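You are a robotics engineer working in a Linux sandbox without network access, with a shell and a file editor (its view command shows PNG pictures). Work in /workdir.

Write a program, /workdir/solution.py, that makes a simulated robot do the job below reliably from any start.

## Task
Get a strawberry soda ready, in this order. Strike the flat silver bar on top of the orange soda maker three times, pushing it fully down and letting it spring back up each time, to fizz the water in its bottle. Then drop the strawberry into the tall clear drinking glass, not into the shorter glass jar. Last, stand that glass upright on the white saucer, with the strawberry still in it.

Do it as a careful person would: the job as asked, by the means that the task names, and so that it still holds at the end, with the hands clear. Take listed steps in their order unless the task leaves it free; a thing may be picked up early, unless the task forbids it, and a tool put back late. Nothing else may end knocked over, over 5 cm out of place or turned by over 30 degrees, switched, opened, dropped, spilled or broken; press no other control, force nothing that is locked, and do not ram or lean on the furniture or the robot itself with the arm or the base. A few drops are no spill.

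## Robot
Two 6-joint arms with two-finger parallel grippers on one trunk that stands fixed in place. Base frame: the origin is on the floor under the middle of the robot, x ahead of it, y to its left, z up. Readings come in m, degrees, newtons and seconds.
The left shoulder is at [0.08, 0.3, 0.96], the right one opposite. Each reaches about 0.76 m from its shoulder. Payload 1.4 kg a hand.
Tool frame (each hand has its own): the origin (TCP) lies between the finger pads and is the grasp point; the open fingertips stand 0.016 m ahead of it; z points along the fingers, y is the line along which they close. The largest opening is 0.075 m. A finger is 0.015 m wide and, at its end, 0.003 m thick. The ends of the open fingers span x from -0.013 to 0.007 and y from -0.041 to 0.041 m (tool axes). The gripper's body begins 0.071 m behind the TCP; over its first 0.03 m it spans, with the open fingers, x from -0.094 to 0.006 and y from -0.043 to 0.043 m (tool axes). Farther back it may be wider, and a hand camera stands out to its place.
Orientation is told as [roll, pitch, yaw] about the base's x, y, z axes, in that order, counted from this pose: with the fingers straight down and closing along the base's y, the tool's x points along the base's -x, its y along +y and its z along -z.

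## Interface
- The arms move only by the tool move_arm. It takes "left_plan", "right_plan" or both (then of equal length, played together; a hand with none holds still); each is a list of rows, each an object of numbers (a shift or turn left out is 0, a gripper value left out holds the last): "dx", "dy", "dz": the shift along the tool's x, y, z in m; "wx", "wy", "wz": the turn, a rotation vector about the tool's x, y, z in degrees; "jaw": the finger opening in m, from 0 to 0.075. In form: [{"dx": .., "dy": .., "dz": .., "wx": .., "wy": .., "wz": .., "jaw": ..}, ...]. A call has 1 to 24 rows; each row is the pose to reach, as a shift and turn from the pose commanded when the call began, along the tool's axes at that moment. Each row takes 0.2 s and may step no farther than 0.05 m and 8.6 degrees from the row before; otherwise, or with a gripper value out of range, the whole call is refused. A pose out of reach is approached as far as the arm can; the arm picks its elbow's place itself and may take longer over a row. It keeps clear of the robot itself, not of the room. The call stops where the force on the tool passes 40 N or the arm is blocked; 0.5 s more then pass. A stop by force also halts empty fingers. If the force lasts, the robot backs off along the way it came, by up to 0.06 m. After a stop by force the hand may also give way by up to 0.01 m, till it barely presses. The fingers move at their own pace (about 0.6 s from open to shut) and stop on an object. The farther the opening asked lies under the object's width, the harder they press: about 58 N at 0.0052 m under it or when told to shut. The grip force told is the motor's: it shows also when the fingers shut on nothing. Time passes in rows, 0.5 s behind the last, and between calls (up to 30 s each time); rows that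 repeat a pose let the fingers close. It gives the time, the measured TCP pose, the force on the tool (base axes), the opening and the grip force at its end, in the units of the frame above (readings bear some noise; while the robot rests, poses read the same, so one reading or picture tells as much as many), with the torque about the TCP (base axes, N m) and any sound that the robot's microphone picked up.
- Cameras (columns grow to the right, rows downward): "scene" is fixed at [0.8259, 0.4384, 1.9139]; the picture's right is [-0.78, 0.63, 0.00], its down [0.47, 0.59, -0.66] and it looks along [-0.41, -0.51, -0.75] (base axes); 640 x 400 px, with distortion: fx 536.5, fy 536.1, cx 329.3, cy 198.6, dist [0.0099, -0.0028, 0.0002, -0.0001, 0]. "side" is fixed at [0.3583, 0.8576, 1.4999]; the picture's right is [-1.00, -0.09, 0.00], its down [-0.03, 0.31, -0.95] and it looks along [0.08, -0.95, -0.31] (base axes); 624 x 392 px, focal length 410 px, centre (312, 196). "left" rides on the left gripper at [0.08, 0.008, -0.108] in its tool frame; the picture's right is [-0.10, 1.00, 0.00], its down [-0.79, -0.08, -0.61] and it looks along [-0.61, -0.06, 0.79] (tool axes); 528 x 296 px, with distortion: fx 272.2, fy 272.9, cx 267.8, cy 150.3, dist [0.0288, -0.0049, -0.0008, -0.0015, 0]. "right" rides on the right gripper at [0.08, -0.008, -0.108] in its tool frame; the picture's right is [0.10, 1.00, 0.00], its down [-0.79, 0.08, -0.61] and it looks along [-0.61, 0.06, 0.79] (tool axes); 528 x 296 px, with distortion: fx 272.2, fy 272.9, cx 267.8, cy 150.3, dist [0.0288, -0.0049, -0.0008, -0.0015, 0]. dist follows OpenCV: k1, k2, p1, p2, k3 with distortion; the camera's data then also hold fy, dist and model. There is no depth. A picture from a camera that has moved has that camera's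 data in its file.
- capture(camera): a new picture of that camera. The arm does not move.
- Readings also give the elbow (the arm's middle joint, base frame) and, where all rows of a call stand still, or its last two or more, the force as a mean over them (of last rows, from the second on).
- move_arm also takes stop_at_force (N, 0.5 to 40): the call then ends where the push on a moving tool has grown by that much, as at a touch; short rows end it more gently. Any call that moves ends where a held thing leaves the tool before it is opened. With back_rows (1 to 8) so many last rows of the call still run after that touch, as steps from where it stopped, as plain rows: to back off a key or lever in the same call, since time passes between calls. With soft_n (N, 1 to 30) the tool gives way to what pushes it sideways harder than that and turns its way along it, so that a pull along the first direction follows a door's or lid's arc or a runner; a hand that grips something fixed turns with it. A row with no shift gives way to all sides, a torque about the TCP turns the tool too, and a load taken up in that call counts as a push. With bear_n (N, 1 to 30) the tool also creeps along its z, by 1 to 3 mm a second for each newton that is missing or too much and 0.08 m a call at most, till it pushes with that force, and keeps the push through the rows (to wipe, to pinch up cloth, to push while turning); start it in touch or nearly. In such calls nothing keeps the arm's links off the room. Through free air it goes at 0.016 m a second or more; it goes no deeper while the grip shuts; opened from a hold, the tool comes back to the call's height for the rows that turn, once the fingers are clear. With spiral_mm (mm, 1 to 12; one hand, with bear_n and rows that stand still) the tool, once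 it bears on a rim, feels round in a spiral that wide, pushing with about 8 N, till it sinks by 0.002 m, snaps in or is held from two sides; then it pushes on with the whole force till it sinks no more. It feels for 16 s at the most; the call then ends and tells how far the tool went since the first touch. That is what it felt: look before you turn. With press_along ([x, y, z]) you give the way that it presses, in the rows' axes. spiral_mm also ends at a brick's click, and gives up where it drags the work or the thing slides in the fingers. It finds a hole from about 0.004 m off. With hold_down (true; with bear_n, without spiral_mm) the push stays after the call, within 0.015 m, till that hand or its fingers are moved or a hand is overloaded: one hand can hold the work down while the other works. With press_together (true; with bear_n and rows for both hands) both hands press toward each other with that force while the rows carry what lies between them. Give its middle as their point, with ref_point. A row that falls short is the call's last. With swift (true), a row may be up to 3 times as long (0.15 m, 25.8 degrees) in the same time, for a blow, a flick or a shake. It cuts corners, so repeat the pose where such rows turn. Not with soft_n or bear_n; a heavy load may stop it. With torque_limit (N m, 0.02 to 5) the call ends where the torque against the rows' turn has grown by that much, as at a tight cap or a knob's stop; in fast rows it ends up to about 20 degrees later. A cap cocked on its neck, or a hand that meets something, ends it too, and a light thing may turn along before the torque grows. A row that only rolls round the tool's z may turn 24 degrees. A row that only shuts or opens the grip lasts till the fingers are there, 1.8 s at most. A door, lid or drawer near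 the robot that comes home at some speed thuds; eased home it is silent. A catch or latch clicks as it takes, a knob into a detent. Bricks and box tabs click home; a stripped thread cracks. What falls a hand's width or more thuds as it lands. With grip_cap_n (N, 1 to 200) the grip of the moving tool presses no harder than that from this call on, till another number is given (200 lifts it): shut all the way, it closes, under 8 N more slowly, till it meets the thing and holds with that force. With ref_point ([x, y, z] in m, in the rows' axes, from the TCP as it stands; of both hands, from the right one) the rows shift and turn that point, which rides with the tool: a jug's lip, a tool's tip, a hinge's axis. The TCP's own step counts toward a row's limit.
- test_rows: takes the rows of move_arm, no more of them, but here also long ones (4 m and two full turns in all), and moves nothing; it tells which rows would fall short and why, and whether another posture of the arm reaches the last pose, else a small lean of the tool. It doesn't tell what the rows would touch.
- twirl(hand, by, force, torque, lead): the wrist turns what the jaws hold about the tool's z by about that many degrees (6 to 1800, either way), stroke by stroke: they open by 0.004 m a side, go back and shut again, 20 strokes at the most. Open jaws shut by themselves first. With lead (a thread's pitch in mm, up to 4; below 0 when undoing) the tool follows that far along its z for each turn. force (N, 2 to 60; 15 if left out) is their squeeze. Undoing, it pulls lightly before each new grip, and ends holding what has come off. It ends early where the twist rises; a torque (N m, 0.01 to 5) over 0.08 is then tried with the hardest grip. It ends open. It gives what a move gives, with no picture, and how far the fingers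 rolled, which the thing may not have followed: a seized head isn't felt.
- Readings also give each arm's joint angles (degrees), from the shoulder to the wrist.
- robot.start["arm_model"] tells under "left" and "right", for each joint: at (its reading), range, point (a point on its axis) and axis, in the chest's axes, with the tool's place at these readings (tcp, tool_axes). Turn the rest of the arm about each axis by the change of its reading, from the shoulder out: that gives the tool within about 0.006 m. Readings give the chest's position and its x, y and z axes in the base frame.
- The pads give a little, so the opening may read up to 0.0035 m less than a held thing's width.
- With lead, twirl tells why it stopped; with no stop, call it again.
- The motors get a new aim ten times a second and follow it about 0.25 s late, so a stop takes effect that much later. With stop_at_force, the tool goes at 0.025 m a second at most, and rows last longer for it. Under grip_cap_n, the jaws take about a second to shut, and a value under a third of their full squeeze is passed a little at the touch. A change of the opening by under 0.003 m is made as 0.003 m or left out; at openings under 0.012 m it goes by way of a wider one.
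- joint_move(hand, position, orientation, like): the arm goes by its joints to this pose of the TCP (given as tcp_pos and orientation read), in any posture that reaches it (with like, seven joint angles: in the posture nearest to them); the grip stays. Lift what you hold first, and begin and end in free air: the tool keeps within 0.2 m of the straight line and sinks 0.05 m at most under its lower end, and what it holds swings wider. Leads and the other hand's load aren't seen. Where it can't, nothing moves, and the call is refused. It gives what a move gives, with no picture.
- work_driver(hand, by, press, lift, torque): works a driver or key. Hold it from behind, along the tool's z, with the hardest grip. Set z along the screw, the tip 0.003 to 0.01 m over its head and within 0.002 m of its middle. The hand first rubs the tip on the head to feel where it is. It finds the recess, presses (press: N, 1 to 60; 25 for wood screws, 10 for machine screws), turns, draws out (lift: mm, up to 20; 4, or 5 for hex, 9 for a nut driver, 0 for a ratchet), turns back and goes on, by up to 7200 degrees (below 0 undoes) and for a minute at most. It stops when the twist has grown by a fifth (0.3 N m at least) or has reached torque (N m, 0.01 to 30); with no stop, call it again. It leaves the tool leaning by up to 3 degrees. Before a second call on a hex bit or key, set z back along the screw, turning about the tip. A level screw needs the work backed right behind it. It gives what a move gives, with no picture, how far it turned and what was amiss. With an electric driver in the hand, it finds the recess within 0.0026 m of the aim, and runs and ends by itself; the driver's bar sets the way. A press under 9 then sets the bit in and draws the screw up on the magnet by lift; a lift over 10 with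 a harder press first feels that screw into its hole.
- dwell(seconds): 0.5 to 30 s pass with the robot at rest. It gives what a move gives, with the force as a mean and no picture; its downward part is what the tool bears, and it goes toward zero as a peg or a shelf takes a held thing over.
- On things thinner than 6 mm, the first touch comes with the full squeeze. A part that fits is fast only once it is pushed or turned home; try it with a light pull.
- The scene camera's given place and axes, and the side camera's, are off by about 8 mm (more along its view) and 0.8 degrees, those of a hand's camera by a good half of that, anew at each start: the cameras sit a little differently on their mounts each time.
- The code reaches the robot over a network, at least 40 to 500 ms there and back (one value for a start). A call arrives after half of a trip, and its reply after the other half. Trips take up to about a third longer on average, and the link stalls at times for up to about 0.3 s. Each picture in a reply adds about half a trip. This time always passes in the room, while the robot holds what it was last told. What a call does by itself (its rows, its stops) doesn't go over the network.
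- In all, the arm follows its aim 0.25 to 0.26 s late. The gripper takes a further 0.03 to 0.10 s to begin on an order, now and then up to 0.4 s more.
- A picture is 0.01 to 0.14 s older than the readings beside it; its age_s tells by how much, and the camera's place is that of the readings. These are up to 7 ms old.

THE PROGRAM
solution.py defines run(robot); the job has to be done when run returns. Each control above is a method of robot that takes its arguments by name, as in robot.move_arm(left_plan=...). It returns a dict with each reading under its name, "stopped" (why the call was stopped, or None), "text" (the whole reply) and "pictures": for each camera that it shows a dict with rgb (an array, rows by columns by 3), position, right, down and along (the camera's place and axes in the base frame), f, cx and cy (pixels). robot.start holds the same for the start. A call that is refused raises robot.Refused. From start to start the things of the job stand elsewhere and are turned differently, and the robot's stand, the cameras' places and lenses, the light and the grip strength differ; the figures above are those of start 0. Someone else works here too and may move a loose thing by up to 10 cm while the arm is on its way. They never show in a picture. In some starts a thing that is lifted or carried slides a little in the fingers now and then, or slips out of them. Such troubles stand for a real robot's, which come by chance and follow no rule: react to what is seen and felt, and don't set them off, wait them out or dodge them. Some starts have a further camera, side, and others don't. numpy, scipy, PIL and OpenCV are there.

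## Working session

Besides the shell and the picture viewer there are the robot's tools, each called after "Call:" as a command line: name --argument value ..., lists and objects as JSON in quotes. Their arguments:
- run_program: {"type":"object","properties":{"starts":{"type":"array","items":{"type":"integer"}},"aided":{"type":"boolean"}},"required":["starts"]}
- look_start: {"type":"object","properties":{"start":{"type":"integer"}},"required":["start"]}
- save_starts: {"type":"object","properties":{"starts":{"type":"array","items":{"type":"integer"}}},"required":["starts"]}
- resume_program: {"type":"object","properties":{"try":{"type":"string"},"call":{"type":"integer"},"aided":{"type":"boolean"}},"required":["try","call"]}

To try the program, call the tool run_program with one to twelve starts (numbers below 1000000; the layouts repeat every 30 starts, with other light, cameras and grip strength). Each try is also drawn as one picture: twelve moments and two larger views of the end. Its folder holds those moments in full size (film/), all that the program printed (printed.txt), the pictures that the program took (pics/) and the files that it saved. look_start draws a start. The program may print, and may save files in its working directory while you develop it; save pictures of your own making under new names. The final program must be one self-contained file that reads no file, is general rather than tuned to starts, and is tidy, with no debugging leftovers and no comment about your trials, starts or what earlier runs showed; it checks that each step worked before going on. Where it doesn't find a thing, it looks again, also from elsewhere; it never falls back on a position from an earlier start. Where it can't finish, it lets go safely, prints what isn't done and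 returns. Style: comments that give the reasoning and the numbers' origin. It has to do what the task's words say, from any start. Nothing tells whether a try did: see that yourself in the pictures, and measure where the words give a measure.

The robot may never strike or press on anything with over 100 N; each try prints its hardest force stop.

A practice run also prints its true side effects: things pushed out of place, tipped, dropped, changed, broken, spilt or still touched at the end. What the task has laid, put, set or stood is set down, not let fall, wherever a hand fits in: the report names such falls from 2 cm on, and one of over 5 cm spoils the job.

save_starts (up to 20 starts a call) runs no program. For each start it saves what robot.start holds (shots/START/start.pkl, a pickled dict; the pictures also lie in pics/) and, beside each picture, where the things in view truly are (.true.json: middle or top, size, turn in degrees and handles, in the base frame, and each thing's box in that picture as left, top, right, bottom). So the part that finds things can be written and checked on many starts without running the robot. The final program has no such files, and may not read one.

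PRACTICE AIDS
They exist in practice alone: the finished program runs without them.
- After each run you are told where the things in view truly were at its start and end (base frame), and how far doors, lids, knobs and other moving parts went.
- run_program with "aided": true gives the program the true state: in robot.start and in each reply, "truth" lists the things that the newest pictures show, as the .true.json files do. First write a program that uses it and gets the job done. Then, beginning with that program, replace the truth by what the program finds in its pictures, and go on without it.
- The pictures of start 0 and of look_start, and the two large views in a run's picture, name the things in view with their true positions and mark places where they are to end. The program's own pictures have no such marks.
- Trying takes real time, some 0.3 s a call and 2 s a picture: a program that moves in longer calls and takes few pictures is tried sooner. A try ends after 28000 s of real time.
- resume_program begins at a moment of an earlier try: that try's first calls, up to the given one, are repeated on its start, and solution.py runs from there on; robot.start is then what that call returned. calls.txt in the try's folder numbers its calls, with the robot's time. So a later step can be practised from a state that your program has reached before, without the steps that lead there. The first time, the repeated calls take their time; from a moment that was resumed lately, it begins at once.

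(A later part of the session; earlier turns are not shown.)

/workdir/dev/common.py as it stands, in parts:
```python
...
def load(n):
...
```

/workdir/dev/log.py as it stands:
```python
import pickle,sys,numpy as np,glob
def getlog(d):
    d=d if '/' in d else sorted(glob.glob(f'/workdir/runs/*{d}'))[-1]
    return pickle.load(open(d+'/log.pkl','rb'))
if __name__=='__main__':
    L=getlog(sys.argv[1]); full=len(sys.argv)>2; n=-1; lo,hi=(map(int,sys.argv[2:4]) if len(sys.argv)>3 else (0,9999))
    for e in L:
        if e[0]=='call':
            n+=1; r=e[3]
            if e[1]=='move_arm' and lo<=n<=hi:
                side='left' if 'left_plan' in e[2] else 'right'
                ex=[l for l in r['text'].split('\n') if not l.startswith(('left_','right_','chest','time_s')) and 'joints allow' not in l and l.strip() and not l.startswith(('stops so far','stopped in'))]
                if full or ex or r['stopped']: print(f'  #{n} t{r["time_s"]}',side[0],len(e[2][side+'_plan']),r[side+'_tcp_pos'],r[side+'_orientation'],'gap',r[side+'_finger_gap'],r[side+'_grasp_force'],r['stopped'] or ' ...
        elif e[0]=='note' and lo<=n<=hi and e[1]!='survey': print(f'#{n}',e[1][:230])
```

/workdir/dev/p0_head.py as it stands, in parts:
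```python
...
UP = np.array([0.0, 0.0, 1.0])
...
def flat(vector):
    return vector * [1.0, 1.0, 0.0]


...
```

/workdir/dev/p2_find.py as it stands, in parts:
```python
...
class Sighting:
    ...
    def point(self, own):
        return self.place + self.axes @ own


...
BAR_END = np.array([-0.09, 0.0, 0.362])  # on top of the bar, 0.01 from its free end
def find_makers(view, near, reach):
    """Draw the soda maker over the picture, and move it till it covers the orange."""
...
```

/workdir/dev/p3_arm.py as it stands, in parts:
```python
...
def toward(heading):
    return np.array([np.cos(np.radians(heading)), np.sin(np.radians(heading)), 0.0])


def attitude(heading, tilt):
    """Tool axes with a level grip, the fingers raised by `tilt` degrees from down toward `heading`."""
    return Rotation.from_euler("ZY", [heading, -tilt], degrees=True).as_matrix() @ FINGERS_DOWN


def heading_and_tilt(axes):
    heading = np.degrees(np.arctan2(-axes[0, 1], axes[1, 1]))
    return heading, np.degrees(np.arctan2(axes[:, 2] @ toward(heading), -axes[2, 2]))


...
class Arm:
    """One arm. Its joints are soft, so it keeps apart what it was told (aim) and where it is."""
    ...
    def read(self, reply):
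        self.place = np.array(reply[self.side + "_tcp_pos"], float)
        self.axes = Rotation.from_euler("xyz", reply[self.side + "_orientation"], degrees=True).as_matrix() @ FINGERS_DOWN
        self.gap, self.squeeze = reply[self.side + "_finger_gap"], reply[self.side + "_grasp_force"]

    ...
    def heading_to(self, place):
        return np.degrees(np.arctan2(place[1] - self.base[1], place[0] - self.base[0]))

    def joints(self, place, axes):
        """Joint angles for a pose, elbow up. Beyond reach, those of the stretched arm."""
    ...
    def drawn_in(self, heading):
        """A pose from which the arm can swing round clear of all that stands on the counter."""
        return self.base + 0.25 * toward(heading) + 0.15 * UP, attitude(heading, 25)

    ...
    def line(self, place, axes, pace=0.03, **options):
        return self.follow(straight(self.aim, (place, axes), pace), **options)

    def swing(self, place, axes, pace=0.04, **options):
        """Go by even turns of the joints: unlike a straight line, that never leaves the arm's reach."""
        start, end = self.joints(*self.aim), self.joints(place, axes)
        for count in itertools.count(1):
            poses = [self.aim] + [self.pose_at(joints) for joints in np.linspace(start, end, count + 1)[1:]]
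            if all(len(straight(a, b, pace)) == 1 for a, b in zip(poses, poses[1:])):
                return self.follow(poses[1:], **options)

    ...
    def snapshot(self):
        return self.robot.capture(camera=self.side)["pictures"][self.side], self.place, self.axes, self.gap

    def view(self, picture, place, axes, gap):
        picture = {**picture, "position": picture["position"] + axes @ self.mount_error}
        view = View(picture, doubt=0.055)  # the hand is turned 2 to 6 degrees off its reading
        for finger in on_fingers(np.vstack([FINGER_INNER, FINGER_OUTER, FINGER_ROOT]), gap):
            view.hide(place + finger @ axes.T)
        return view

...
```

```bash
cd /workdir/dev; cat > rig21.py <<'E'

def note(*a, **k): pass
def run(robot):
    arm = Arm(robot, "left"); arm.mount_error = np.array([0.0, 0.0, 0.0])
    def look(tag):
        v = arm.look(); m = find_makers(v, np.array([0.77, 0.23, 0.85]), 0.1)[0]
        print(tag, arm.place, heading_and_tilt(arm.axes), 'bar', m.point(BAR_END).round(4), 'lean', np.degrees(m.axes[:2, 2]).round(1), round(m.score, 2), v.picture['age_s'])
    look('first'); look('second')
    arm.read(robot.dwell(seconds=2)); look('dwell')
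    for d in (0.01, -0.01, -0.01, 0.01):
        arm.line(arm.aim[0] + d * UP, arm.aim[1]); look(f'shift {d}')
    h, t = heading_and_tilt(arm.aim[1])
    for d in (4, 8, 12, 8, 4, 0):
        arm.line(arm.aim[0], attitude(h, t + d)); look(f'tilt {d}')
E
cat p0_head.py p1_vis.py p2_find.py p3_arm.py rig21.py > ../solution.py
```

```text
(no output)
```

Call:
resume_program --try "095_start36" --call 45 --aided true

```text
start 36: the program ran to its end; ended at 97 s after 24 calls; force stops 0; side effects: none; picture: runs/096_start36/film.png
truly, at the start (base frame, m): soda maker lever middle [0.766, 0.22, 1.245], turned to -0.0 degrees (shut 0.0, open 8.0); strawberry middle [0.459, 0.263, 0.905], turned 101.0 degrees; water glass middle [0.55, 0.098, 0.945], turned -168.0 degrees; saucer middle [0.492, 0.396, 0.902], turned -27.0 degrees; berry bowl middle [0.53, -0.5, 0.916], turned 90.0 degrees; spoon drawer middle [0.601, -0.135, 0.748], slid to 0.0 (shut 0.0, open 0.359); utensil drawer middle [0.6, 0.45, 0.748], slid to 0.0 (shut 0.0, open 0.359); scrub brush middle [0.51, 0.64, 0.925], turned 90.0 degrees; ice maker water jug middle [0.709, -0.256, 0.995], turned -90.0 degrees; soda maker bottle middle [0.73, 0.22, 1.012], turned -90.0 degrees; ice bin middle [0.71, -0.144, 0.965], turned -90.0 degrees
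truly, at the end (base frame, m): soda maker lever middle [0.766, 0.22, 1.245], turned to -0.0 degrees (shut 0.0, open 8.0); strawberry middle [0.459, 0.263, 0.905], turned 101.0 degrees; water glass middle [0.55, 0.098, 0.945], turned -168.0 degrees; saucer middle [0.492, 0.396, 0.902], turned -27.0 degrees; soda maker seal middle [0.73, 0.22, 1.138], slid to -0.0 (shut 0.0, open 0.008); soda maker bottle middle [0.73, 0.22, 1.012], turned -90.0 degrees; soda maker middle [0.78, 0.22, 1.055], turned -90.0 degrees; water filter tap middle [0.73, 0.467, 1.068], turned to -0.0 degrees (shut 0.0, open 90.0); water filter crock middle [0.78, 0.5, 1.143], turned -90.0 degrees; berry bowl middle [0.53, -0.5, 0.916], turned 90.0 degrees; gravity water filter middle [0.78, 0.5, 0.989], turned -90.0 degrees; filtered water jug middle [0.765, 0.5, 0.964], turned -90.0 degrees
truly, parts that move: soda maker lever turns from 0 (shut) to 8 (open) degrees: -0 at the start, -0 to -0 on the way, -0 at the end; spoon drawer slides from 0 (shut) to 359 (open) mm: 0 at the start, 0 to 0 on the way, 0 at the end; utensil drawer slides from 0 (shut) to 359 (open) mm: 0 at the start, 0 to 0 on the way, 0 at the end; soda maker seal slides from 0 (shut) to 8 (open) mm: -0 at the start, -0 to -0 on the way, -0 at the end; ice maker button slides from 0 (shut) to 4 (open) mm: -0 at the start, -0 to -0 on the way, -0 at the end; water filter tap turns from 0 (shut) to 90 (open) degrees: -0 at the start, -0 to -0 on the way, -0 at the end
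first [0.6109 0.2373 1.1917] (np.float64(-6.468246762522421), np.float64(63.40037748845524)) bar [0.7072 0.2218 1.2061] lean [ 7.7 -0.4] 0.73 0.037
second [0.6109 0.2373 1.1917] (np.float64(-6.468246762522421), np.float64(63.40037748845524)) bar [0.7053 0.2219 1.2313] lean [2.6 0.1] 0.71 0.051
dwell [0.6123 0.2373 1.1953] (np.float64(-6.370096098975289), np.float64(64.2003660518375)) bar [0.7049 0.2219 1.2321] lean [2.4 0. ] 0.71 0.054
shift 0.01 [0.6137 0.2371 1.2011] (np.float64(-6.369177990400192), np.float64(63.80037177863053)) bar [0.7067 0.2218 1.2063] lean [ 7.7 -0.1] 0.74 0.036
shift -0.01 [0.6141 0.237  1.2004] (np.float64(-6.372771264676097), np.float64(65.40034878448783)) bar [0.7066 0.2221 1.2495] lean [-0.8  0.8] 0.7 0.025
shift -0.01 [0.6157 0.2363 1.1818] (np.float64(-6.470096098975288), np.float64(64.20036605183752)) bar [0.7041 0.2208 1.2346] lean [-0.8  0.5] 0.69 0.054
shift 0.01 [0.6127 0.2361 1.2063] (np.float64(-6.47427659798188), np.float64(66.10033866289075)) bar [0.7059 0.2207 1.2312] lean [ 4.2 -0.1] 0.72 0.026
tilt 4 [0.6158 0.2363 1.1955] (np.float64(-6.413159008561064), np.float64(69.10013113633907)) bar [0.7021 0.2209 1.2538] lean [-3.7  0.7] 0.67 0.034
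tilt 8 [0.617  0.2357 1.1906] (np.float64(-6.504894339148924), np.float64(72.00002809602951)) bar [0.7029 0.219  1.2307] lean [-0.6 -0.7] 0.67 0.05
tilt 12 [0.6164 0.2353 1.1924] (np.float64(-6.519913718051128), np.float64(76.30103909613835)) bar [0.7071 0.2166 1.2316] lean [ 1.1 -1.6] 0.67 0.025
tilt 8 [0.6124 0.2364 1.2004] (np.float64(-6.516273913225267), np.float64(73.6004083293533)) bar [0.7026 0.2195 1.2289] lean [ 0.1 -0.6] 0.67 0.034
tilt 4 [0.612  0.2354 1.1992] (np.float64(-6.625575432680515), np.float64(69.40051677589993)) bar [0.7041 0.2185 1.23  ] lean [ 1.5 -0.8] 0.69 0.042
tilt 0 [0.6143 0.2367 1.1927] (np.float64(-6.529676429029245), np.float64(64.30036461766512)) bar [0.7057 0.2207 1.2162] lean [ 5.7 -0.1] 0.72 0.038
```

```bash
cd /workdir/dev; cat > rig21.py <<'E'

def note(*a, **k): pass
def run(robot):
    arm = Arm(robot, "left"); arm.mount_error = np.array([0.0, 0.0, 0.0])
    def series(tag, n=7):
        t0 = robot_time[0]
        shots = [arm.snapshot() for _ in range(n)]
        r = robot.dwell(seconds=0.5); arm.read(r); out = []
        for s in shots:
            v = arm.view(*s); m = find_makers(v, np.array([0.77, 0.23, 0.85]), 0.05)[0]
            out.append(f"{1000*m.point(BAR_END)[2]-1200:.0f}({np.degrees(np.arcsin(s[0]['along'][2])):.1f})")
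        print(tag, 'elbow', r['left_joint angles'][3], 'dt', round((r['time_s'] - t0 - 0.5) / n, 2), *out)
    robot_time = [robot.start['time_s']]
    def go(p, a): robot_time[0] = arm.line(p, a)['time_s']
    series('first')
    go(arm.aim[0] + 0.01 * UP, arm.aim[1]); series('up')
    go(arm.aim[0] - 0.01 * UP, arm.aim[1]); series('down')
    h, t = heading_and_tilt(arm.aim[1])
    for d in (4, 8, 12):
        go(arm.aim[0], attitude(h, t + d)); series(f'tilt {d}')
E
cat p0_head.py p1_vis.py p2_find.py p3_arm.py rig21.py > ../solution.py
```

```text
(no output)
```

Call:
resume_program --try "095_start36" --call 45

```text
start 36: the program ran to its end; ended at 110 s after 53 calls; force stops 0; side effects: none; picture: runs/097_start36/film.png
truly, at the start (base frame, m): soda maker lever middle [0.766, 0.22, 1.245], turned to -0.0 degrees (shut 0.0, open 8.0); strawberry middle [0.459, 0.263, 0.905], turned 101.0 degrees; water glass middle [0.55, 0.098, 0.945], turned -168.0 degrees; saucer middle [0.492, 0.396, 0.902], turned -27.0 degrees; berry bowl middle [0.53, -0.5, 0.916], turned 90.0 degrees; spoon drawer middle [0.601, -0.135, 0.748], slid to 0.0 (shut 0.0, open 0.359); utensil drawer middle [0.6, 0.45, 0.748], slid to 0.0 (shut 0.0, open 0.359); scrub brush middle [0.51, 0.64, 0.925], turned 90.0 degrees; ice maker water jug middle [0.709, -0.256, 0.995], turned -90.0 degrees; soda maker bottle middle [0.73, 0.22, 1.012], turned -90.0 degrees; ice bin middle [0.71, -0.144, 0.965], turned -90.0 degrees
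truly, at the end (base frame, m): soda maker lever middle [0.766, 0.22, 1.245], turned to -0.0 degrees (shut 0.0, open 8.0); strawberry middle [0.459, 0.263, 0.905], turned 101.0 degrees; water glass middle [0.55, 0.098, 0.945], turned -168.0 degrees; saucer middle [0.492, 0.396, 0.902], turned -27.0 degrees; soda maker seal middle [0.73, 0.22, 1.138], slid to -0.0 (shut 0.0, open 0.008); soda maker bottle middle [0.73, 0.22, 1.012], turned -90.0 degrees; soda maker middle [0.78, 0.22, 1.055], turned -90.0 degrees; water filter tap middle [0.73, 0.467, 1.068], turned to -0.0 degrees (shut 0.0, open 90.0); water filter crock middle [0.78, 0.5, 1.143], turned -90.0 degrees; berry bowl middle [0.53, -0.5, 0.916], turned 90.0 degrees; gravity water filter middle [0.78, 0.5, 0.989], turned -90.0 degrees; filtered water jug middle [0.765, 0.5, 0.964], turned -90.0 degrees
truly, parts that move: soda maker lever turns from 0 (shut) to 8 (open) degrees: -0 at the start, -0 to -0 on the way, -0 at the end; spoon drawer slides from 0 (shut) to 359 (open) mm: 0 at the start, 0 to 0 on the way, 0 at the end; utensil drawer slides from 0 (shut) to 359 (open) mm: 0 at the start, 0 to 0 on the way, 0 at the end; soda maker seal slides from 0 (shut) to 8 (open) mm: -0 at the start, -0 to -0 on the way, -0 at the end; water filter tap turns from 0 (shut) to 90 (open) degrees: -0 at the start, -0 to -0 on the way, -0 at the end
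first elbow 33.4 dt 0.16 6(11.3) 11(12.1) 13(12.3) 17(12.3) 20(12.3) 24(12.2) 29(12.3)
up elbow 20.3 dt 0.16 6(11.2) 2(10.7) -2(10.0) -4(9.4) -6(9.1) -8(9.2) -4(10.1)
down elbow 34.2 dt 0.16 63(13.5) 66(13.9) 71(14.1) 75(14.7) 75(15.1) 71(14.6) 70(13.6)
tilt 4 elbow 51.1 dt 0.16 53(16.3) 49(15.8) 45(15.4) 42(15.1) 39(15.1) 35(15.2) 32(15.7)
tilt 8 elbow 59.6 dt 0.16 30(19.8) 30(19.8) 30(19.8) 30(19.8) 30(19.7) 30(19.7) 30(19.7)
tilt 12 elbow 68.5 dt 0.16 32(23.7) 32(23.7) 32(23.7) 32(23.7) 32(23.7) 32(23.7) 32(23.7)
```

```bash
cd /workdir/dev; cat > t92.py <<'E'
import sys,glob,os,numpy as np,collections
from log import getlog
for d in sorted(sum([glob.glob(f'/workdir/runs/{p}_start*') for p in sys.argv[1:]],[])):
    if not os.path.exists(d+'/log.pkl'): continue
    try: L=getlog(d)
    except Exception: continue
    n=-1; last=None; out=[]; mv=[]
    for e in L:
        if e[0]=='call':
            n+=1
            if e[1]=='move_arm':
                s='left' if 'left_plan' in e[2] else 'right'; last=e[3][s+'_joint angles'][3]
                if last<50: mv.append(f"{n}{'^' if e[3][s+'_tcp_pos'][2]>1.15 else '_'}{last:.0f}")
        if e[0]=='spot' and e[1]!='survey' and last<58: out.append(f'{n}:{e[1][:4]} {last:.0f}')
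    print(d.split('/')[-1],out,' '.join(mv))
E
python3 t92.py 033 051 055 060 078 095
```

```text
033_start49 ['32:soda 43', '48:soda 53', '50:soda 40', '77:stra 56', '123:glas 38'] 31^43 49^40 51^49 53^44 54^44 55^42 57^38 59^42 60^42 62^38 64^42 65^44 67^37 68^30 75_49 101_41 122_38
033_start50 ['42:soda 36', '44:soda 36', '69:stra 53', '115:glas 46'] 41^36 43^36 49^46 54^46 56^50 59^46 67_40 114_46
033_start51 ['32:soda 47', '40:glas 48', '44:soda 42', '46:soda 50', '66:glas 42', '95:glas 41', '97:glas 50', '126:glas 50', '133:glas 52', '163:watc 52'] 31^47 39_48 43^42 47^41 49^44 51^34 53^38 56^36 58^39 61^33 62^19 65_42 93_43 94_41 96_50 120_46 123_48 124_48 127_48
033_start52 ['32:soda 45', '40:stra 52', '48:soda 49', '50:soda 45', '71:stra 56', '74:stra 48', '76:stra 50', '104:sauc 56', '110:glas 57', '155:glas 54', '155:sauc 54'] 31^45 47^49 49^45 51^18 53^45 54^43 56^38 58^45 60^38 62^46 64^39 65^20 72_43 73_48 75_50 77_50 78_49 79_50 87_43
033_start53 ['32:soda 43', '48:soda 50', '50:soda 34', '119:glas 54'] 31^43 49^34 51^48 53^45 55^37 57^43 58^43 60^31 62^34 63^35 66^33 67^30 96_42
033_start54 [] 
033_start55 ['32:soda 52', '36:sauc 50', '46:soda 45', '103:sauc 51'] 45^45 49^47 51^36 53^42 55^37 57^40 59^38 67_37 89_46
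033_start56 ['32:soda 53', '58:soda 51', '80:stra 55', '83:stra 52', '116:sauc 39', '160:watc 48'] 61^45 62^43 63^42 65^36 67^39 69^36 71^43 73^34 81_46 101_39 115_39 159_48
051_start57 ['30:soda 56', '34:soda 49', '48:soda 49', '50:soda 48', '102:glas 49', '158:watc 36', '168:sauc 51'] 33^49 47^49 49^48 55^42 57^49 58^49 60^44 62^48 63^48 65^42 66^42 73_43 100_40 101_49 103_48 157_36 159_39 160_38 161_45 162_46 163_49
051_start58 ['30:soda 57', '38:stra 55', '44:soda 38', '46:soda 48', '68:stra 52', '71:stra 49', '78:stra 57', '118:glas 56', '168:glas 58', '168:sauc 58'] 43^38 45^48 51^43 53^50 54^49 56^44 58^50 59^49 61^44 62^44 69_40 70_49 79_50 95_48
051_start59 ['32:soda 54', '36:soda 38', '42:stra 51', '46:glas 52', '52:soda 40', '54:soda 49', '74:glas 54', '78:stra 52', '81:stra 47', '88:glas 55', '92:stra 56', '95:stra 49', '97:stra 55', '123:glas 54', '129:glas 56', '135:glas 43', '137:glas 54', '147:glas 56'] 35^38 51^40 53^49 57^44 59^36 61^47 62^44 64^40 66^44 67^44 69^40 70^45 80_47 82_47 83_43 84_39 93_37 94_49 98_50 99_48 100_48 101_49 102_50 111_50 112_49 113_41 114_45 124_42 134_43
051_start60 ['30:soda 56', '44:soda 57', '46:soda 42', '100:glas 54', '105:glas 50'] 45^42 51^44 53^44 56^46 58^44 61^47 101_34 106_49 107_49
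051_start61 ['32:soda 48', '44:soda 37', '46:soda 53', '100:glas 50', '107:glas 54', '111:glas 57', '113:glas 58'] 31^48 43^37 47^47 51^43 53^45 56^42 58^45 61^45 62^32 99_50
051_start62 ['30:soda 51', '44:soda 53', '46:soda 43', '97:glas 50', '105:sauc 40', '142:watc 54'] 45^43 51^46 53^46 54^46 57^48 59^46 62^46 70_50 89_30 92_36 95_49 104_40
051_start66 ['32:soda 49', '46:soda 51', '65:soda 38', '83:glas 42', '109:glas 52', '116:glas 57', '123:glas 44', '131:glas 46'] 31^49 49^42 50^42 51^40 53^27 55^36 56^26 57^19 58^18 64^38 68^42 69^42 71^33 73^37 74^28 75^23 76^19 78^34 82_42 110_40 122_44 130_46
051_start72 ['32:soda 53', '36:soda 36', '48:soda 39', '50:soda 43', '74:stra 45', '77:stra 38', '82:stra 45', '96:glas 44', '104:glas 53', '108:glas 58'] 35^36 47^39 49^43 53^50 55^38 57^41 58^40 61^38 63^38 64^41 67^40 68^41 73_45 75_43 76_38 78_47 79_46 80_44 81_45 83_44 84_43 85_43 86_45 87_46 88_46 89_46 90_46 91_46 92_46 93_33 94_28 95_44 97_35
055_start33 ['32:soda 46', '40:glas 54', '44:soda 46', '46:soda 52', '64:glas 53', '89:glas 36', '92:glas 56', '96:glas 53', '98:glas 53', '106:glas 54'] 31^46 43^46 47^40 49^44 51^34 53^46 55^32 57^46 59^33 60^20 88_36 90_46
055_start36 ['50:soda 39', '69:glas 47', '95:glas 56', '100:glas 57', '106:glas 45', '108:glas 48', '116:glas 51'] 49^39 53^41 54^39 56^33 58^41 60^33 62^39 64^31 68_47 96_47 104_47 105_45 107_48
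055_start38 ['32:soda 48', '36:sauc 58', '48:soda 40', '50:soda 47', '73:stra 46', '76:stra 49', '81:glas 56', '85:stra 50', '87:stra 56', '109:glas 54', '121:glas 57', '125:stra 54', '127:glas 55', '161:glas 45', '163:stra 52', '166:stra 46', '171:stra 51', '189:glas 52', '194:glas 57', '200:stra 54', '224:stra 49', '227:stra 45', '229:stra 50', '252:stra 50', '256:glas 57', '289:glas 56', '293:stra 47', '295:glas 36', '334:glas 38', '336:stra 46', '339:stra 36', '342:stra 44', '364:glas 44', '369:glas 57', '374:glas 58', '376:glas 44', '378:sauc 52', '384:glas 47', '420:glas 50', '420:sauc 50'] 31^48 47^40 49^47 51^49 53^45 54^43 56^33 58^38 59^39 61^35 63^38 64^37 66^33 67^35 72_46 74_40 75_49 77_49 78_47 79_46 84_50 107_43 160_45 165_46 169_50 186_47 187_49 190_46 223_49 225_44 226_45 231_50 232_48 233_48 234_48 235_49 236_49 237_49 238_49 239_49 240_48 241_47 242_47 243_47 244_47 245_45 246_37 292_47 294_36 333_38 335_46 337_45 338_36 340_46 341_44 343_38 344_42 345_40 346_41 347_43 348_44 349_44 350_45 351_46 352_47 353_47 354_47 355_47 356_47 357_47 358_46 359_46 360_45 361_33 362_37 363_44 365_48 375_44 383_47 419_50
055_start40 ['44:soda 52', '46:soda 48', '91:glas 50', '97:glas 50'] 45^48 90_50 92_40 95_49 98_49 99_46 100_48 101_48
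055_start41 ['32:soda 44', '48:soda 37', '50:soda 39', '75:stra 34', '77:stra 40', '123:glas 58', '141:watc 48'] 31^44 47^37 49^39 51^48 53^47 55^36 57^38 58^40 60^37 62^39 63^39 65^32 66^26 73_42 74_34 76_40 78_37 79_35 80_37 81_38 82_39 83_40 84_41 85_42 86_43 87_43 88_43 89_43 90_43 91_43 92_42 93_42 94_41 95_23 96_49 99_50 139_49 140_48
055_start43 ['42:soda 58', '44:soda 52', '113:glas 45'] 67_45 112_45
055_start66 ['32:soda 52', '46:soda 51', '65:glas 45', '78:glas 43', '107:glas 52', '115:glas 58', '122:glas 42', '130:glas 43'] 49^42 51^30 53^42 55^31 57^40 58^34 60^33 64_45 77_43 108_39 121_42 129_43
055_start72 ['32:soda 51', '38:stra 46', '40:glas 57', '44:soda 38', '46:soda 44', '68:stra 45', '71:stra 38', '74:stra 45', '91:glas 46', '96:glas 52', '100:glas 57'] 37_46 43^38 45^44 49^48 51^39 53^44 54^44 56^35 58^44 59^45 61^40 62^35 67_45 69_45 70_38 72_45 73_45 75_42 76_42 77_45 78_44 79_43 80_43 81_45 82_46 83_47 84_47 85_47 86_46 87_45 88_34 89_33 90_46 92_36
060_start38 ['32:soda 47', '36:sauc 57', '48:soda 40', '50:soda 45', '70:glas 57', '72:stra 46', '75:stra 48', '78:stra 54', '95:glas 41', '98:glas 58', '102:glas 55', '104:glas 56', '108:sauc 52', '114:glas 51', '129:watc 57', '130:watc 57', '133:watc 51', '134:watc 51', '156:sauc 51', '162:glas 51', '177:watc 56', '205:glas 50', '205:sauc 50'] 31^47 47^40 49^45 51^48 53^49 55^40 57^46 58^45 60^41 62^45 63^45 65^42 66^28 71_46 73_38 74_48 92_46 94_41 96_48 204_50
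060_start63 ['32:soda 50', '40:glas 57', '44:soda 49', '46:soda 38', '66:glas 57', '91:glas 38', '94:glas 58', '98:glas 54', '100:glas 54', '108:glas 55'] 31^50 43^49 45^38 47^48 49^46 51^39 53^44 54^44 56^36 58^46 59^45 61^39 62^29 90_38 92_47
060_start64 ['32:soda 46', '36:sauc 47', '48:soda 49', '50:soda 50', '70:glas 57', '103:glas 41', '108:glas 56', '118:glas 56', '120:sauc 45', '126:glas 54', '180:sauc 44'] 31^46 35_47 47^49 49^50 53^47 55^37 57^44 58^43 60^37 62^44 63^44 65^38 66^36 73_46 78_48 87_32 101_36 102_41 104_38 119_45 179_44
060_start65 ['30:soda 55', '46:soda 52'] 49^47 51^37 53^39 54^42 56^38 58^40 60^39 68_49 105_50
060_start67 ['32:soda 58', '36:soda 38', '42:stra 52', '48:soda 40', '50:soda 41', '72:stra 47', '75:stra 40', '80:stra 45', '101:glas 47', '106:glas 52'] 35^38 47^40 49^41 51^49 53^47 55^33 57^42 58^42 60^35 62^41 63^41 65^33 66^32 71_47 73_44 74_40 76_47 77_46 78_43 79_45 81_44 82_42 83_42 84_44 85_45 86_46 87_47 88_47 89_49 90_49 91_49 92_49 93_49 94_48 95_48 96_47 97_47 98_36 99_49 100_47 102_38
060_start68 ['32:soda 52', '36:sauc 56', '42:glas 57', '48:soda 36', '50:soda 43', '71:glas 56', '73:stra 48', '76:stra 46', '81:glas 54', '83:stra 57', '86:stra 53', '116:glas 38', '119:glas 58', '122:glas 56', '124:glas 56', '128:sauc 51', '134:glas 50', '181:glas 49', '181:sauc 49'] 47^36 49^43 51^50 53^46 54^44 56^32 58^44 59^43 61^33 63^45 64^44 66^37 67^23 72_48 75_46 77_46 78_42 79_40 84_40 114_38 115_38 117_49 133_50 180_49
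060_start69 ['36:soda 41', '46:glas 54', '52:soda 42', '54:soda 39', '75:glas 54', '89:glas 53', '96:stra 45', '102:stra 50', '117:glas 57', '124:glas 53', '130:glas 55', '132:glas 54', '142:glas 51', '156:watc 58'] 35^41 51^42 53^39 57^50 59^41 61^48 62^48 64^38 66^42 67^44 70^40 94_48 95_45 100_49 114_45 118_44
060_start70 ['36:soda 53', '44:glas 48', '48:soda 55', '50:soda 53', '95:glas 50', '102:glas 52'] 43_48 96_37 99_50 104_49 105_49 106_49
078_start14 ['44:soda 47', '108:sauc 54'] 43^47
078_start16 ['30:soda 52', '38:stra 56', '46:soda 50', '73:stra 57', '76:stra 56'] 49^49 51^40 53^40 54^41 57^38 59^36 60^40 63^38 71_46 93_47 94_46
078_start18 ['32:soda 56', '40:glas 56', '46:soda 53', '67:glas 57', '92:glas 45', '101:glas 55', '103:glas 57'] 51^46 53^44 54^48 56^46 58^45 59^48 62^44 70_31 90_49 91_45 93_43
078_start25 ['32:soda 49', '40:sauc 48', '50:soda 48', '117:glas 58', '121:sauc 42', '177:sauc 45', '183:glas 57'] 31^49 39_48 49^48 53^44 55^35 57^43 59^34 61^44 63^37 71_30 76_28 107_38 120_42 176_45
078_start26 ['32:soda 49', '54:soda 44', '75:stra 56', '78:stra 55', '85:stra 53', '88:stra 46', '91:stra 50', '120:sauc 38', '166:watc 45'] 31^49 53^44 57^46 58^43 60^35 62^45 64^38 66^43 68^37 69^48 76_44 87_46 89_48 90_50 92_45 93_45 94_46 95_47 96_48 97_49 98_49 99_49 100_49 101_49 102_48 103_48 104_39 105_46 119_38 165_45 167_49 170_49 171_49 172_49
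078_start38 ['32:soda 48', '36:sauc 58', '48:soda 40', '50:soda 46', '70:glas 56', '72:stra 45', '75:stra 48', '77:stra 55', '100:glas 39', '107:glas 53', '109:glas 54', '113:sauc 53', '119:glas 51', '164:glas 49', '164:sauc 49'] 31^48 47^40 49^46 51^50 53^44 55^37 57^43 58^43 60^37 62^43 63^42 65^36 66^30 71_45 73_39 74_48 97_46 99_39 101_49 163_49
078_start52 ['32:soda 44', '40:stra 51', '48:soda 50', '50:soda 50', '72:stra 55', '75:stra 46', '77:stra 39', '84:stra 53', '87:stra 33', '93:stra 18', '103:stra 52', '106:stra 42', '109:stra 44', '160:stra 41', '163:stra 36', '168:stra 18', '209:sauc 53', '215:glas 58'] 31^44 51^21 53^47 55^41 57^47 58^46 60^41 62^48 63^46 65^42 66^19 73_41 74_46 76_39 78_39 79_34 80_46 85_40 86_33 88_26 89_18 90_17 91_29 92_18 94_32 95_36 96_34 104_47 105_42 107_44 108_44 110_32 111_32 112_33 113_35 114_37 115_37 116_37 117_36 118_36 119_34 120_33 121_32 122_31 123_30 124_32 125_31 126_32 127_31 128_32 129_32 130_31 131_31 132_30 133_31 134_32 135_32 136_30 137_30 138_32 139_31 140_32 141_31 142_32 143_32 144_32 145_32 146_32 147_32 148_32 149_32 150_32 151_32 152_32 153_34 159_41 161_42 162_36 164_20 165_17 166_20 167_18 169_17 170_16 171_16 172_14 173_15 174_17 175_19 176_22 177_24 178_21 179_21 180_20 181_22 182_19 183_18 184_18 185_23 186_18 187_15 188_42 189_42
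078_start66 ['32:soda 48', '46:soda 52', '65:glas 43', '92:glas 52', '97:glas 56', '101:glas 41', '103:glas 45', '111:glas 44'] 31^48 49^42 50^41 52^29 54^42 56^31 58^40 60^34 64_43 93_42 99_43 100_41 102_45 110_44
078_start70 ['36:soda 53', '44:glas 51', '48:soda 55', '50:soda 35', '97:glas 49', '105:glas 54'] 49^35 96_49 98_41
078_start72 ['32:soda 52', '38:stra 45', '40:glas 57', '44:soda 38', '46:soda 43', '68:stra 48', '71:stra 41', '73:stra 47', '86:glas 48', '91:glas 53'] 37_45 43^38 45^43 49^48 51^39 53^48 54^48 56^41 58^47 59^47 61^43 62^35 67_48 69_47 70_41 72_47 74_46 75_47 76_48 77_48 78_50 79_50 80_50 81_49 82_49 83_38 84_40 85_48 87_41
095_start36 ['46:soda 34'] 45^34 52^46 54^49 55^49 57^46 60^46 62^48
095_start38 ['32:soda 49', '36:sauc 56', '48:soda 41', '50:soda 44', '70:glas 57', '72:stra 47', '75:stra 49', '80:stra 54', '102:glas 41', '109:glas 57', '111:glas 57', '115:sauc 50', '121:glas 50', '163:glas 46', '167:sauc 50', '173:glas 33', '216:glas 49', '216:sauc 49'] 31^49 47^41 49^44 51^48 53^49 55^41 57^46 58^46 60^42 62^46 63^46 65^43 66^28 71_47 73_41 74_49 99_45 101_41 103_50 114_50 120_50 162_46 172_33 215_49
095_start41 ['32:soda 44', '48:soda 36', '50:soda 41', '75:stra 33', '82:stra 40', '85:stra 36', '87:stra 35', '132:glas 43', '154:watc 57'] 31^44 47^36 49^41 51^48 53^45 55^36 57^42 58^42 60^36 62^44 63^42 65^35 66^27 73_41 74_33 76_33 77_26 78_47 81_40 83_47 84_36 86_35 88_25 89_25 90_26 91_23 92_26 93_29 94_31 95_33 96_35 97_36 98_38 99_39 100_39 101_39 102_38 103_38 104_36 105_36 106_35 107_35 108_18 112_47 131_43
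095_start43 ['42:soda 57', '44:soda 49', '107:glas 46'] 43^49 68_45 106_46
095_start50 ['42:soda 36', '44:soda 36', '71:stra 54', '120:glas 46'] 41^36 43^36 49^45 55^45 61^45 69_40 97_37 119_46
095_start52 ['32:soda 44', '40:stra 52', '48:soda 50', '50:soda 47', '71:stra 56', '74:stra 46', '76:stra 50', '107:sauc 56'] 31^44 49^47 51^15 53^45 54^44 56^38 58^45 60^37 62^46 64^38 65^16 72_43 73_46 75_50 77_50 78_50 79_47 80_48 81_49 90_41 91_50
095_start66 ['32:soda 48', '46:soda 52', '66:glas 43', '99:glas 53', '104:glas 56', '112:glas 46', '120:glas 45'] 31^48 51^44 53^45 56^44 58^46 59^48 61^44 65_43 100_42 111_46 119_45
095_start70 ['36:soda 53', '44:glas 51', '48:soda 55', '50:soda 53', '97:glas 48', '105:glas 54'] 96_48 98_41
095_start71 ['32:soda 45', '48:soda 41', '50:soda 46', '77:stra 37', '79:stra 41', '120:glas 39'] 31^45 47^41 49^46 53^50 55^39 57^44 58^43 61^40 63^47 64^46 67^39 68^35 75_42 76_37 78_41 80_38 81_36 82_37 83_38 84_40 85_40 86_42 87_43 88_43 89_43 90_42 91_42 92_41 93_40 94_40 95_40 96_24 97_47 100_49 119_39
095_start73 ['28:soda 54', '44:soda 52', '107:glas 45'] 67_47 106_45
095_start74 ['46:soda 49', '102:sauc 54', '149:sauc 49'] 45^49 67_41 88_39 148_49
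095_start75 ['32:soda 47', '48:soda 47', '50:soda 47', '71:glas 47', '95:glas 54', '103:glas 48', '119:glas 49', '129:glas 44'] 31^47 47^47 49^47 53^46 54^44 56^39 58^44 59^43 61^38 63^44 64^44 66^40 67^36 70_47 74_41 93_46 96_48 102_48 104_40 118_49 128_44
```

```bash
cd /workdir/dev; cat mods.py; cat > t93.py <<'E'
from mods import *
class R: start={'left_tcp_pos':[0.3,0.3,0.9],'left_orientation':[0,0,0],'left_finger_gap':0.07,'left_grasp_force':0}
arm=Arm(R,'left')
for bar in ([0.703,0.222,1.225],[0.700,0.222,1.275],[0.70,0.16,1.275],[0.71,0.10,1.275]):
    bar=np.array(bar); h=arm.heading_to(bar)
    print(bar)
    print('  look',[(t,int(np.degrees(arm.joints(bar-0.1*toward(h)-0.015*UP,attitude(h,t))[2]))) for t in range(65,96,5)])
    for beyond in (0.008,0.002,-0.004):
        print('  up',beyond,[(t,int(np.degrees(arm.joints(bar+beyond*toward(h)+0.058*UP,attitude(h,t))[2]))) for t in range(100,121,5)])
E
python3 t93.py; python3 - <<'E'
import json,glob
for k in range(30):
    for f in glob.glob(f'/workdir/shots/{k}/pics/*scene.true.json')[:1]:
        T=json.load(open(f)); T=T if isinstance(T,list) else T.get('things',T)
        print(k,{t['name']:t['centre'][:2] for t in T if t['name'] in('soda maker','water glass','saucer','strawberry')})
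E
```

```text
import warnings; warnings.simplefilter('ignore')
import glob
for f in sorted(glob.glob('/workdir/dev/p[0-9]_*.py')): exec(compile(open(f).read(),f,'exec'))
[0.703 0.222 1.225]
  look [(65, 30), (70, 50), (75, 63), (80, 73), (85, 81), (90, 88), (95, 94)]
  up 0.008 [(100, 33), (105, 46), (110, 53), (115, 58), (120, 61)]
  up 0.002 [(100, 39), (105, 49), (110, 56), (115, 61), (120, 64)]
  up -0.004 [(100, 43), (105, 53), (110, 59), (115, 64), (120, 67)]
[0.7   0.222 1.275]
  look [(65, 13), (70, 13), (75, 36), (80, 53), (85, 65), (90, 74), (95, 81)]
  up 0.008 [(100, 13), (105, 13), (110, 25), (115, 38), (120, 45)]
  up 0.002 [(100, 13), (105, 13), (110, 32), (115, 43), (120, 49)]
  up -0.004 [(100, 13), (105, 13), (110, 38), (115, 47), (120, 52)]
[0.7   0.16  1.275]
  look [(65, 13), (70, 13), (75, 27), (80, 49), (85, 61), (90, 71), (95, 78)]
  up 0.008 [(100, 13), (105, 13), (110, 13), (115, 28), (120, 37)]
  up 0.002 [(100, 13), (105, 13), (110, 13), (115, 35), (120, 42)]
  up -0.004 [(100, 13), (105, 13), (110, 27), (115, 40), (120, 46)]
[0.71  0.1   1.275]
  look [(65, 13), (70, 13), (75, 13), (80, 34), (85, 51), (90, 62), (95, 71)]
  up 0.008 [(100, 13), (105, 13), (110, 13), (115, 13), (120, 13)]
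  up 0.002 [(100, 13), (105, 13), (110, 13), (115, 13), (120, 13)]
  up -0.004 [(100, 13), (105, 13), (110, 13), (115, 13), (120, 18)]
0 {'strawberry': [0.419, -0.131], 'water glass': [0.503, -0.128], 'saucer': [0.481, 0.111]}
1 {'strawberry': [0.416, 0.127], 'water glass': [0.499, 0.105], 'saucer': [0.506, 0.436]}
2 {'strawberry': [0.431, -0.032], 'water glass': [0.508, -0.28], 'saucer': [0.493, 0.149]}
3 {'strawberry': [0.434, 0.155], 'water glass': [0.574, 0.131], 'saucer': [0.525, 0.315]}
4 {'strawberry': [0.456, 0.109], 'water glass': [0.45, -0.013], 'saucer': [0.576, 0.384]}
5 {'strawberry': [0.474, -0.112], 'water glass': [0.518, -0.277], 'saucer': [0.462, 0.141]}
6 {'strawberry': [0.459, 0.263], 'water glass': [0.55, 0.098], 'saucer': [0.492, 0.396]}
7 {'strawberry': [0.572, 0.279], 'water glass': [0.566, 0.147], 'saucer': [0.476, 0.397]}
8 {'strawberry': [0.449, 0.058], 'water glass': [0.548, -0.074], 'saucer': [0.564, 0.209]}
9 {'strawberry': [0.484, 0.164], 'water glass': [0.524, -0.109], 'saucer': [0.502, 0.32]}
10 {'strawberry': [0.371, 0.15], 'water glass': [0.522, 0.05], 'saucer': [0.491, 0.352]}
11 {'strawberry': [0.471, 0.039], 'water glass': [0.495, -0.141], 'saucer': [0.424, 0.22]}
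12 {'strawberry': [0.568, 0.193], 'water glass': [0.502, 0.014], 'saucer': [0.479, 0.376]}
13 {'strawberry': [0.322, 0.092], 'water glass': [0.441, -0.123], 'saucer': [0.398, 0.234]}
14 {'strawberry': [0.466, -0.025], 'water glass': [0.379, -0.165], 'saucer': [0.374, 0.179]}
15 {'strawberry': [0.367, 0.075], 'water glass': [0.509, -0.048], 'saucer': [0.431, 0.209]}
16 {'strawberry': [0.506, -0.059], 'water glass': [0.44, -0.204], 'saucer': [0.434, 0.082]}
17 {'strawberry': [0.405, 0.244], 'water glass': [0.402, 0.169], 'saucer': [0.508, 0.431]}
18 {'strawberry': [0.542, 0.177], 'water glass': [0.5, 0.055], 'saucer': [0.521, 0.391]}
19 {'strawberry': [0.451, -0.078], 'water glass': [0.393, -0.178], 'saucer': [0.434, 0.175]}
20 {'strawberry': [0.437, -0.009], 'water glass': [0.431, -0.117], 'saucer': [0.397, 0.204]}
21 {'strawberry': [0.499, 0.22], 'water glass': [0.545, 0.001], 'saucer': [0.508, 0.378]}
22 {'strawberry': [0.5, -0.026], 'water glass': [0.388, -0.132], 'saucer': [0.518, 0.106]}
23 {'strawberry': [0.433, -0.004], 'water glass': [0.419, -0.114], 'saucer': [0.486, 0.28]}
24 {'strawberry': [0.467, 0.26], 'water glass': [0.409, 0.087], 'saucer': [0.516, 0.443]}
25 {'strawberry': [0.552, 0.246], 'water glass': [0.469, 0.112], 'saucer': [0.583, 0.383]}
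26 {'strawberry': [0.441, 0.008], 'water glass': [0.436, -0.24], 'saucer': [0.498, 0.148]}
27 {'strawberry': [0.435, -0.03], 'water glass': [0.537, -0.28], 'saucer': [0.521, 0.153]}
28 {'strawberry': [0.541, -0.027], 'water glass': [0.388, -0.206], 'saucer': [0.522, 0.126]}
29 {'strawberry': [0.544, 0.153], 'water glass': [0.539, -0.035], 'saucer': [0.482, 0.391]}
```

```bash
cd /workdir/dev; cat > rig22.py <<'E'

def note(*a, **k): pass
def run(robot):
    arm = Arm(robot, "left")
    arm.line(flat(arm.place) - [0.005, 0, 0] + max(arm.place[2], 1.01) * UP, attitude(0, 5))
    arm.swing(*arm.drawn_in(0)); arm.swing(*arm.drawn_in(80))
    for z, tilt in ((1.2, 65), (1.27, 105), (1.27, 115), (0.91, 20), (1.055, 25), (0.95, 55)):
        arm.swing(*arm.drawn_in(80))
        print('z', z, 'tilt', tilt)
        for e in (62, 55, 50, 45, 40, 35):
            rs = np.arange(0.2, 0.8, 0.0005); axes = attitude(80, tilt)
            places = [flat(arm.base) + r * toward(80) + z * UP for r in rs]
            p = places[int(np.argmin([abs(np.degrees(arm.joints(q, axes)[2]) - e) for q in places]))]
            r = arm.swing(p, axes); es = [r['left_joint angles'][3]]; zs = [r['left_tcp_pos'][2]]
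            for _ in range(6):
                r = robot.dwell(seconds=0.5); es.append(r['left_joint angles'][3]); zs.append(r['left_tcp_pos'][2])
            print('  ', e, es, [round(1000 * (v - z)) for v in zs])
E
cat p0_head.py p1_vis.py p2_find.py p3_arm.py rig22.py > ../solution.py; head -30 p0_head.py
```

```text
"""Fizz the water, drop the strawberry into the glass, stand the glass on the saucer.

The fixed cameras only tell roughly where to look. The arms are soft and their readings are off
by up to a centimetre, so every touch is aimed from the camera on the hand that makes it.
Lengths are in m, in the base frame unless said otherwise.
"""
import contextlib
import itertools
from dataclasses import dataclass

import cv2
import numpy as np
from scipy.spatial.transform import Rotation

UP = np.array([0.0, 0.0, 1.0])

# Sizes of the kitchen and its things, as measured.
COUNTER = 0.89
GLASS_HEIGHT, GLASS_RADIUS, GLASS_FLOOR = 0.11, 0.036, 0.008
JAR_HEIGHT = 0.085
SAUCER_HEIGHT, SAUCER_RADIUS, SAUCER_FLOOR = 0.023, 0.07, 0.005
BERRY_RADIUS = 0.0135

# Where each arm's upright first axis meets the height of its shoulder.
BASES = {"left": np.array([0.06, 0.3, 0.96]), "right": np.array([0.06, -0.3, 0.96])}


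def unit(vectors):
    return vectors / (np.linalg.norm(vectors, axis=-1, keepdims=True) + 1e-12)
```

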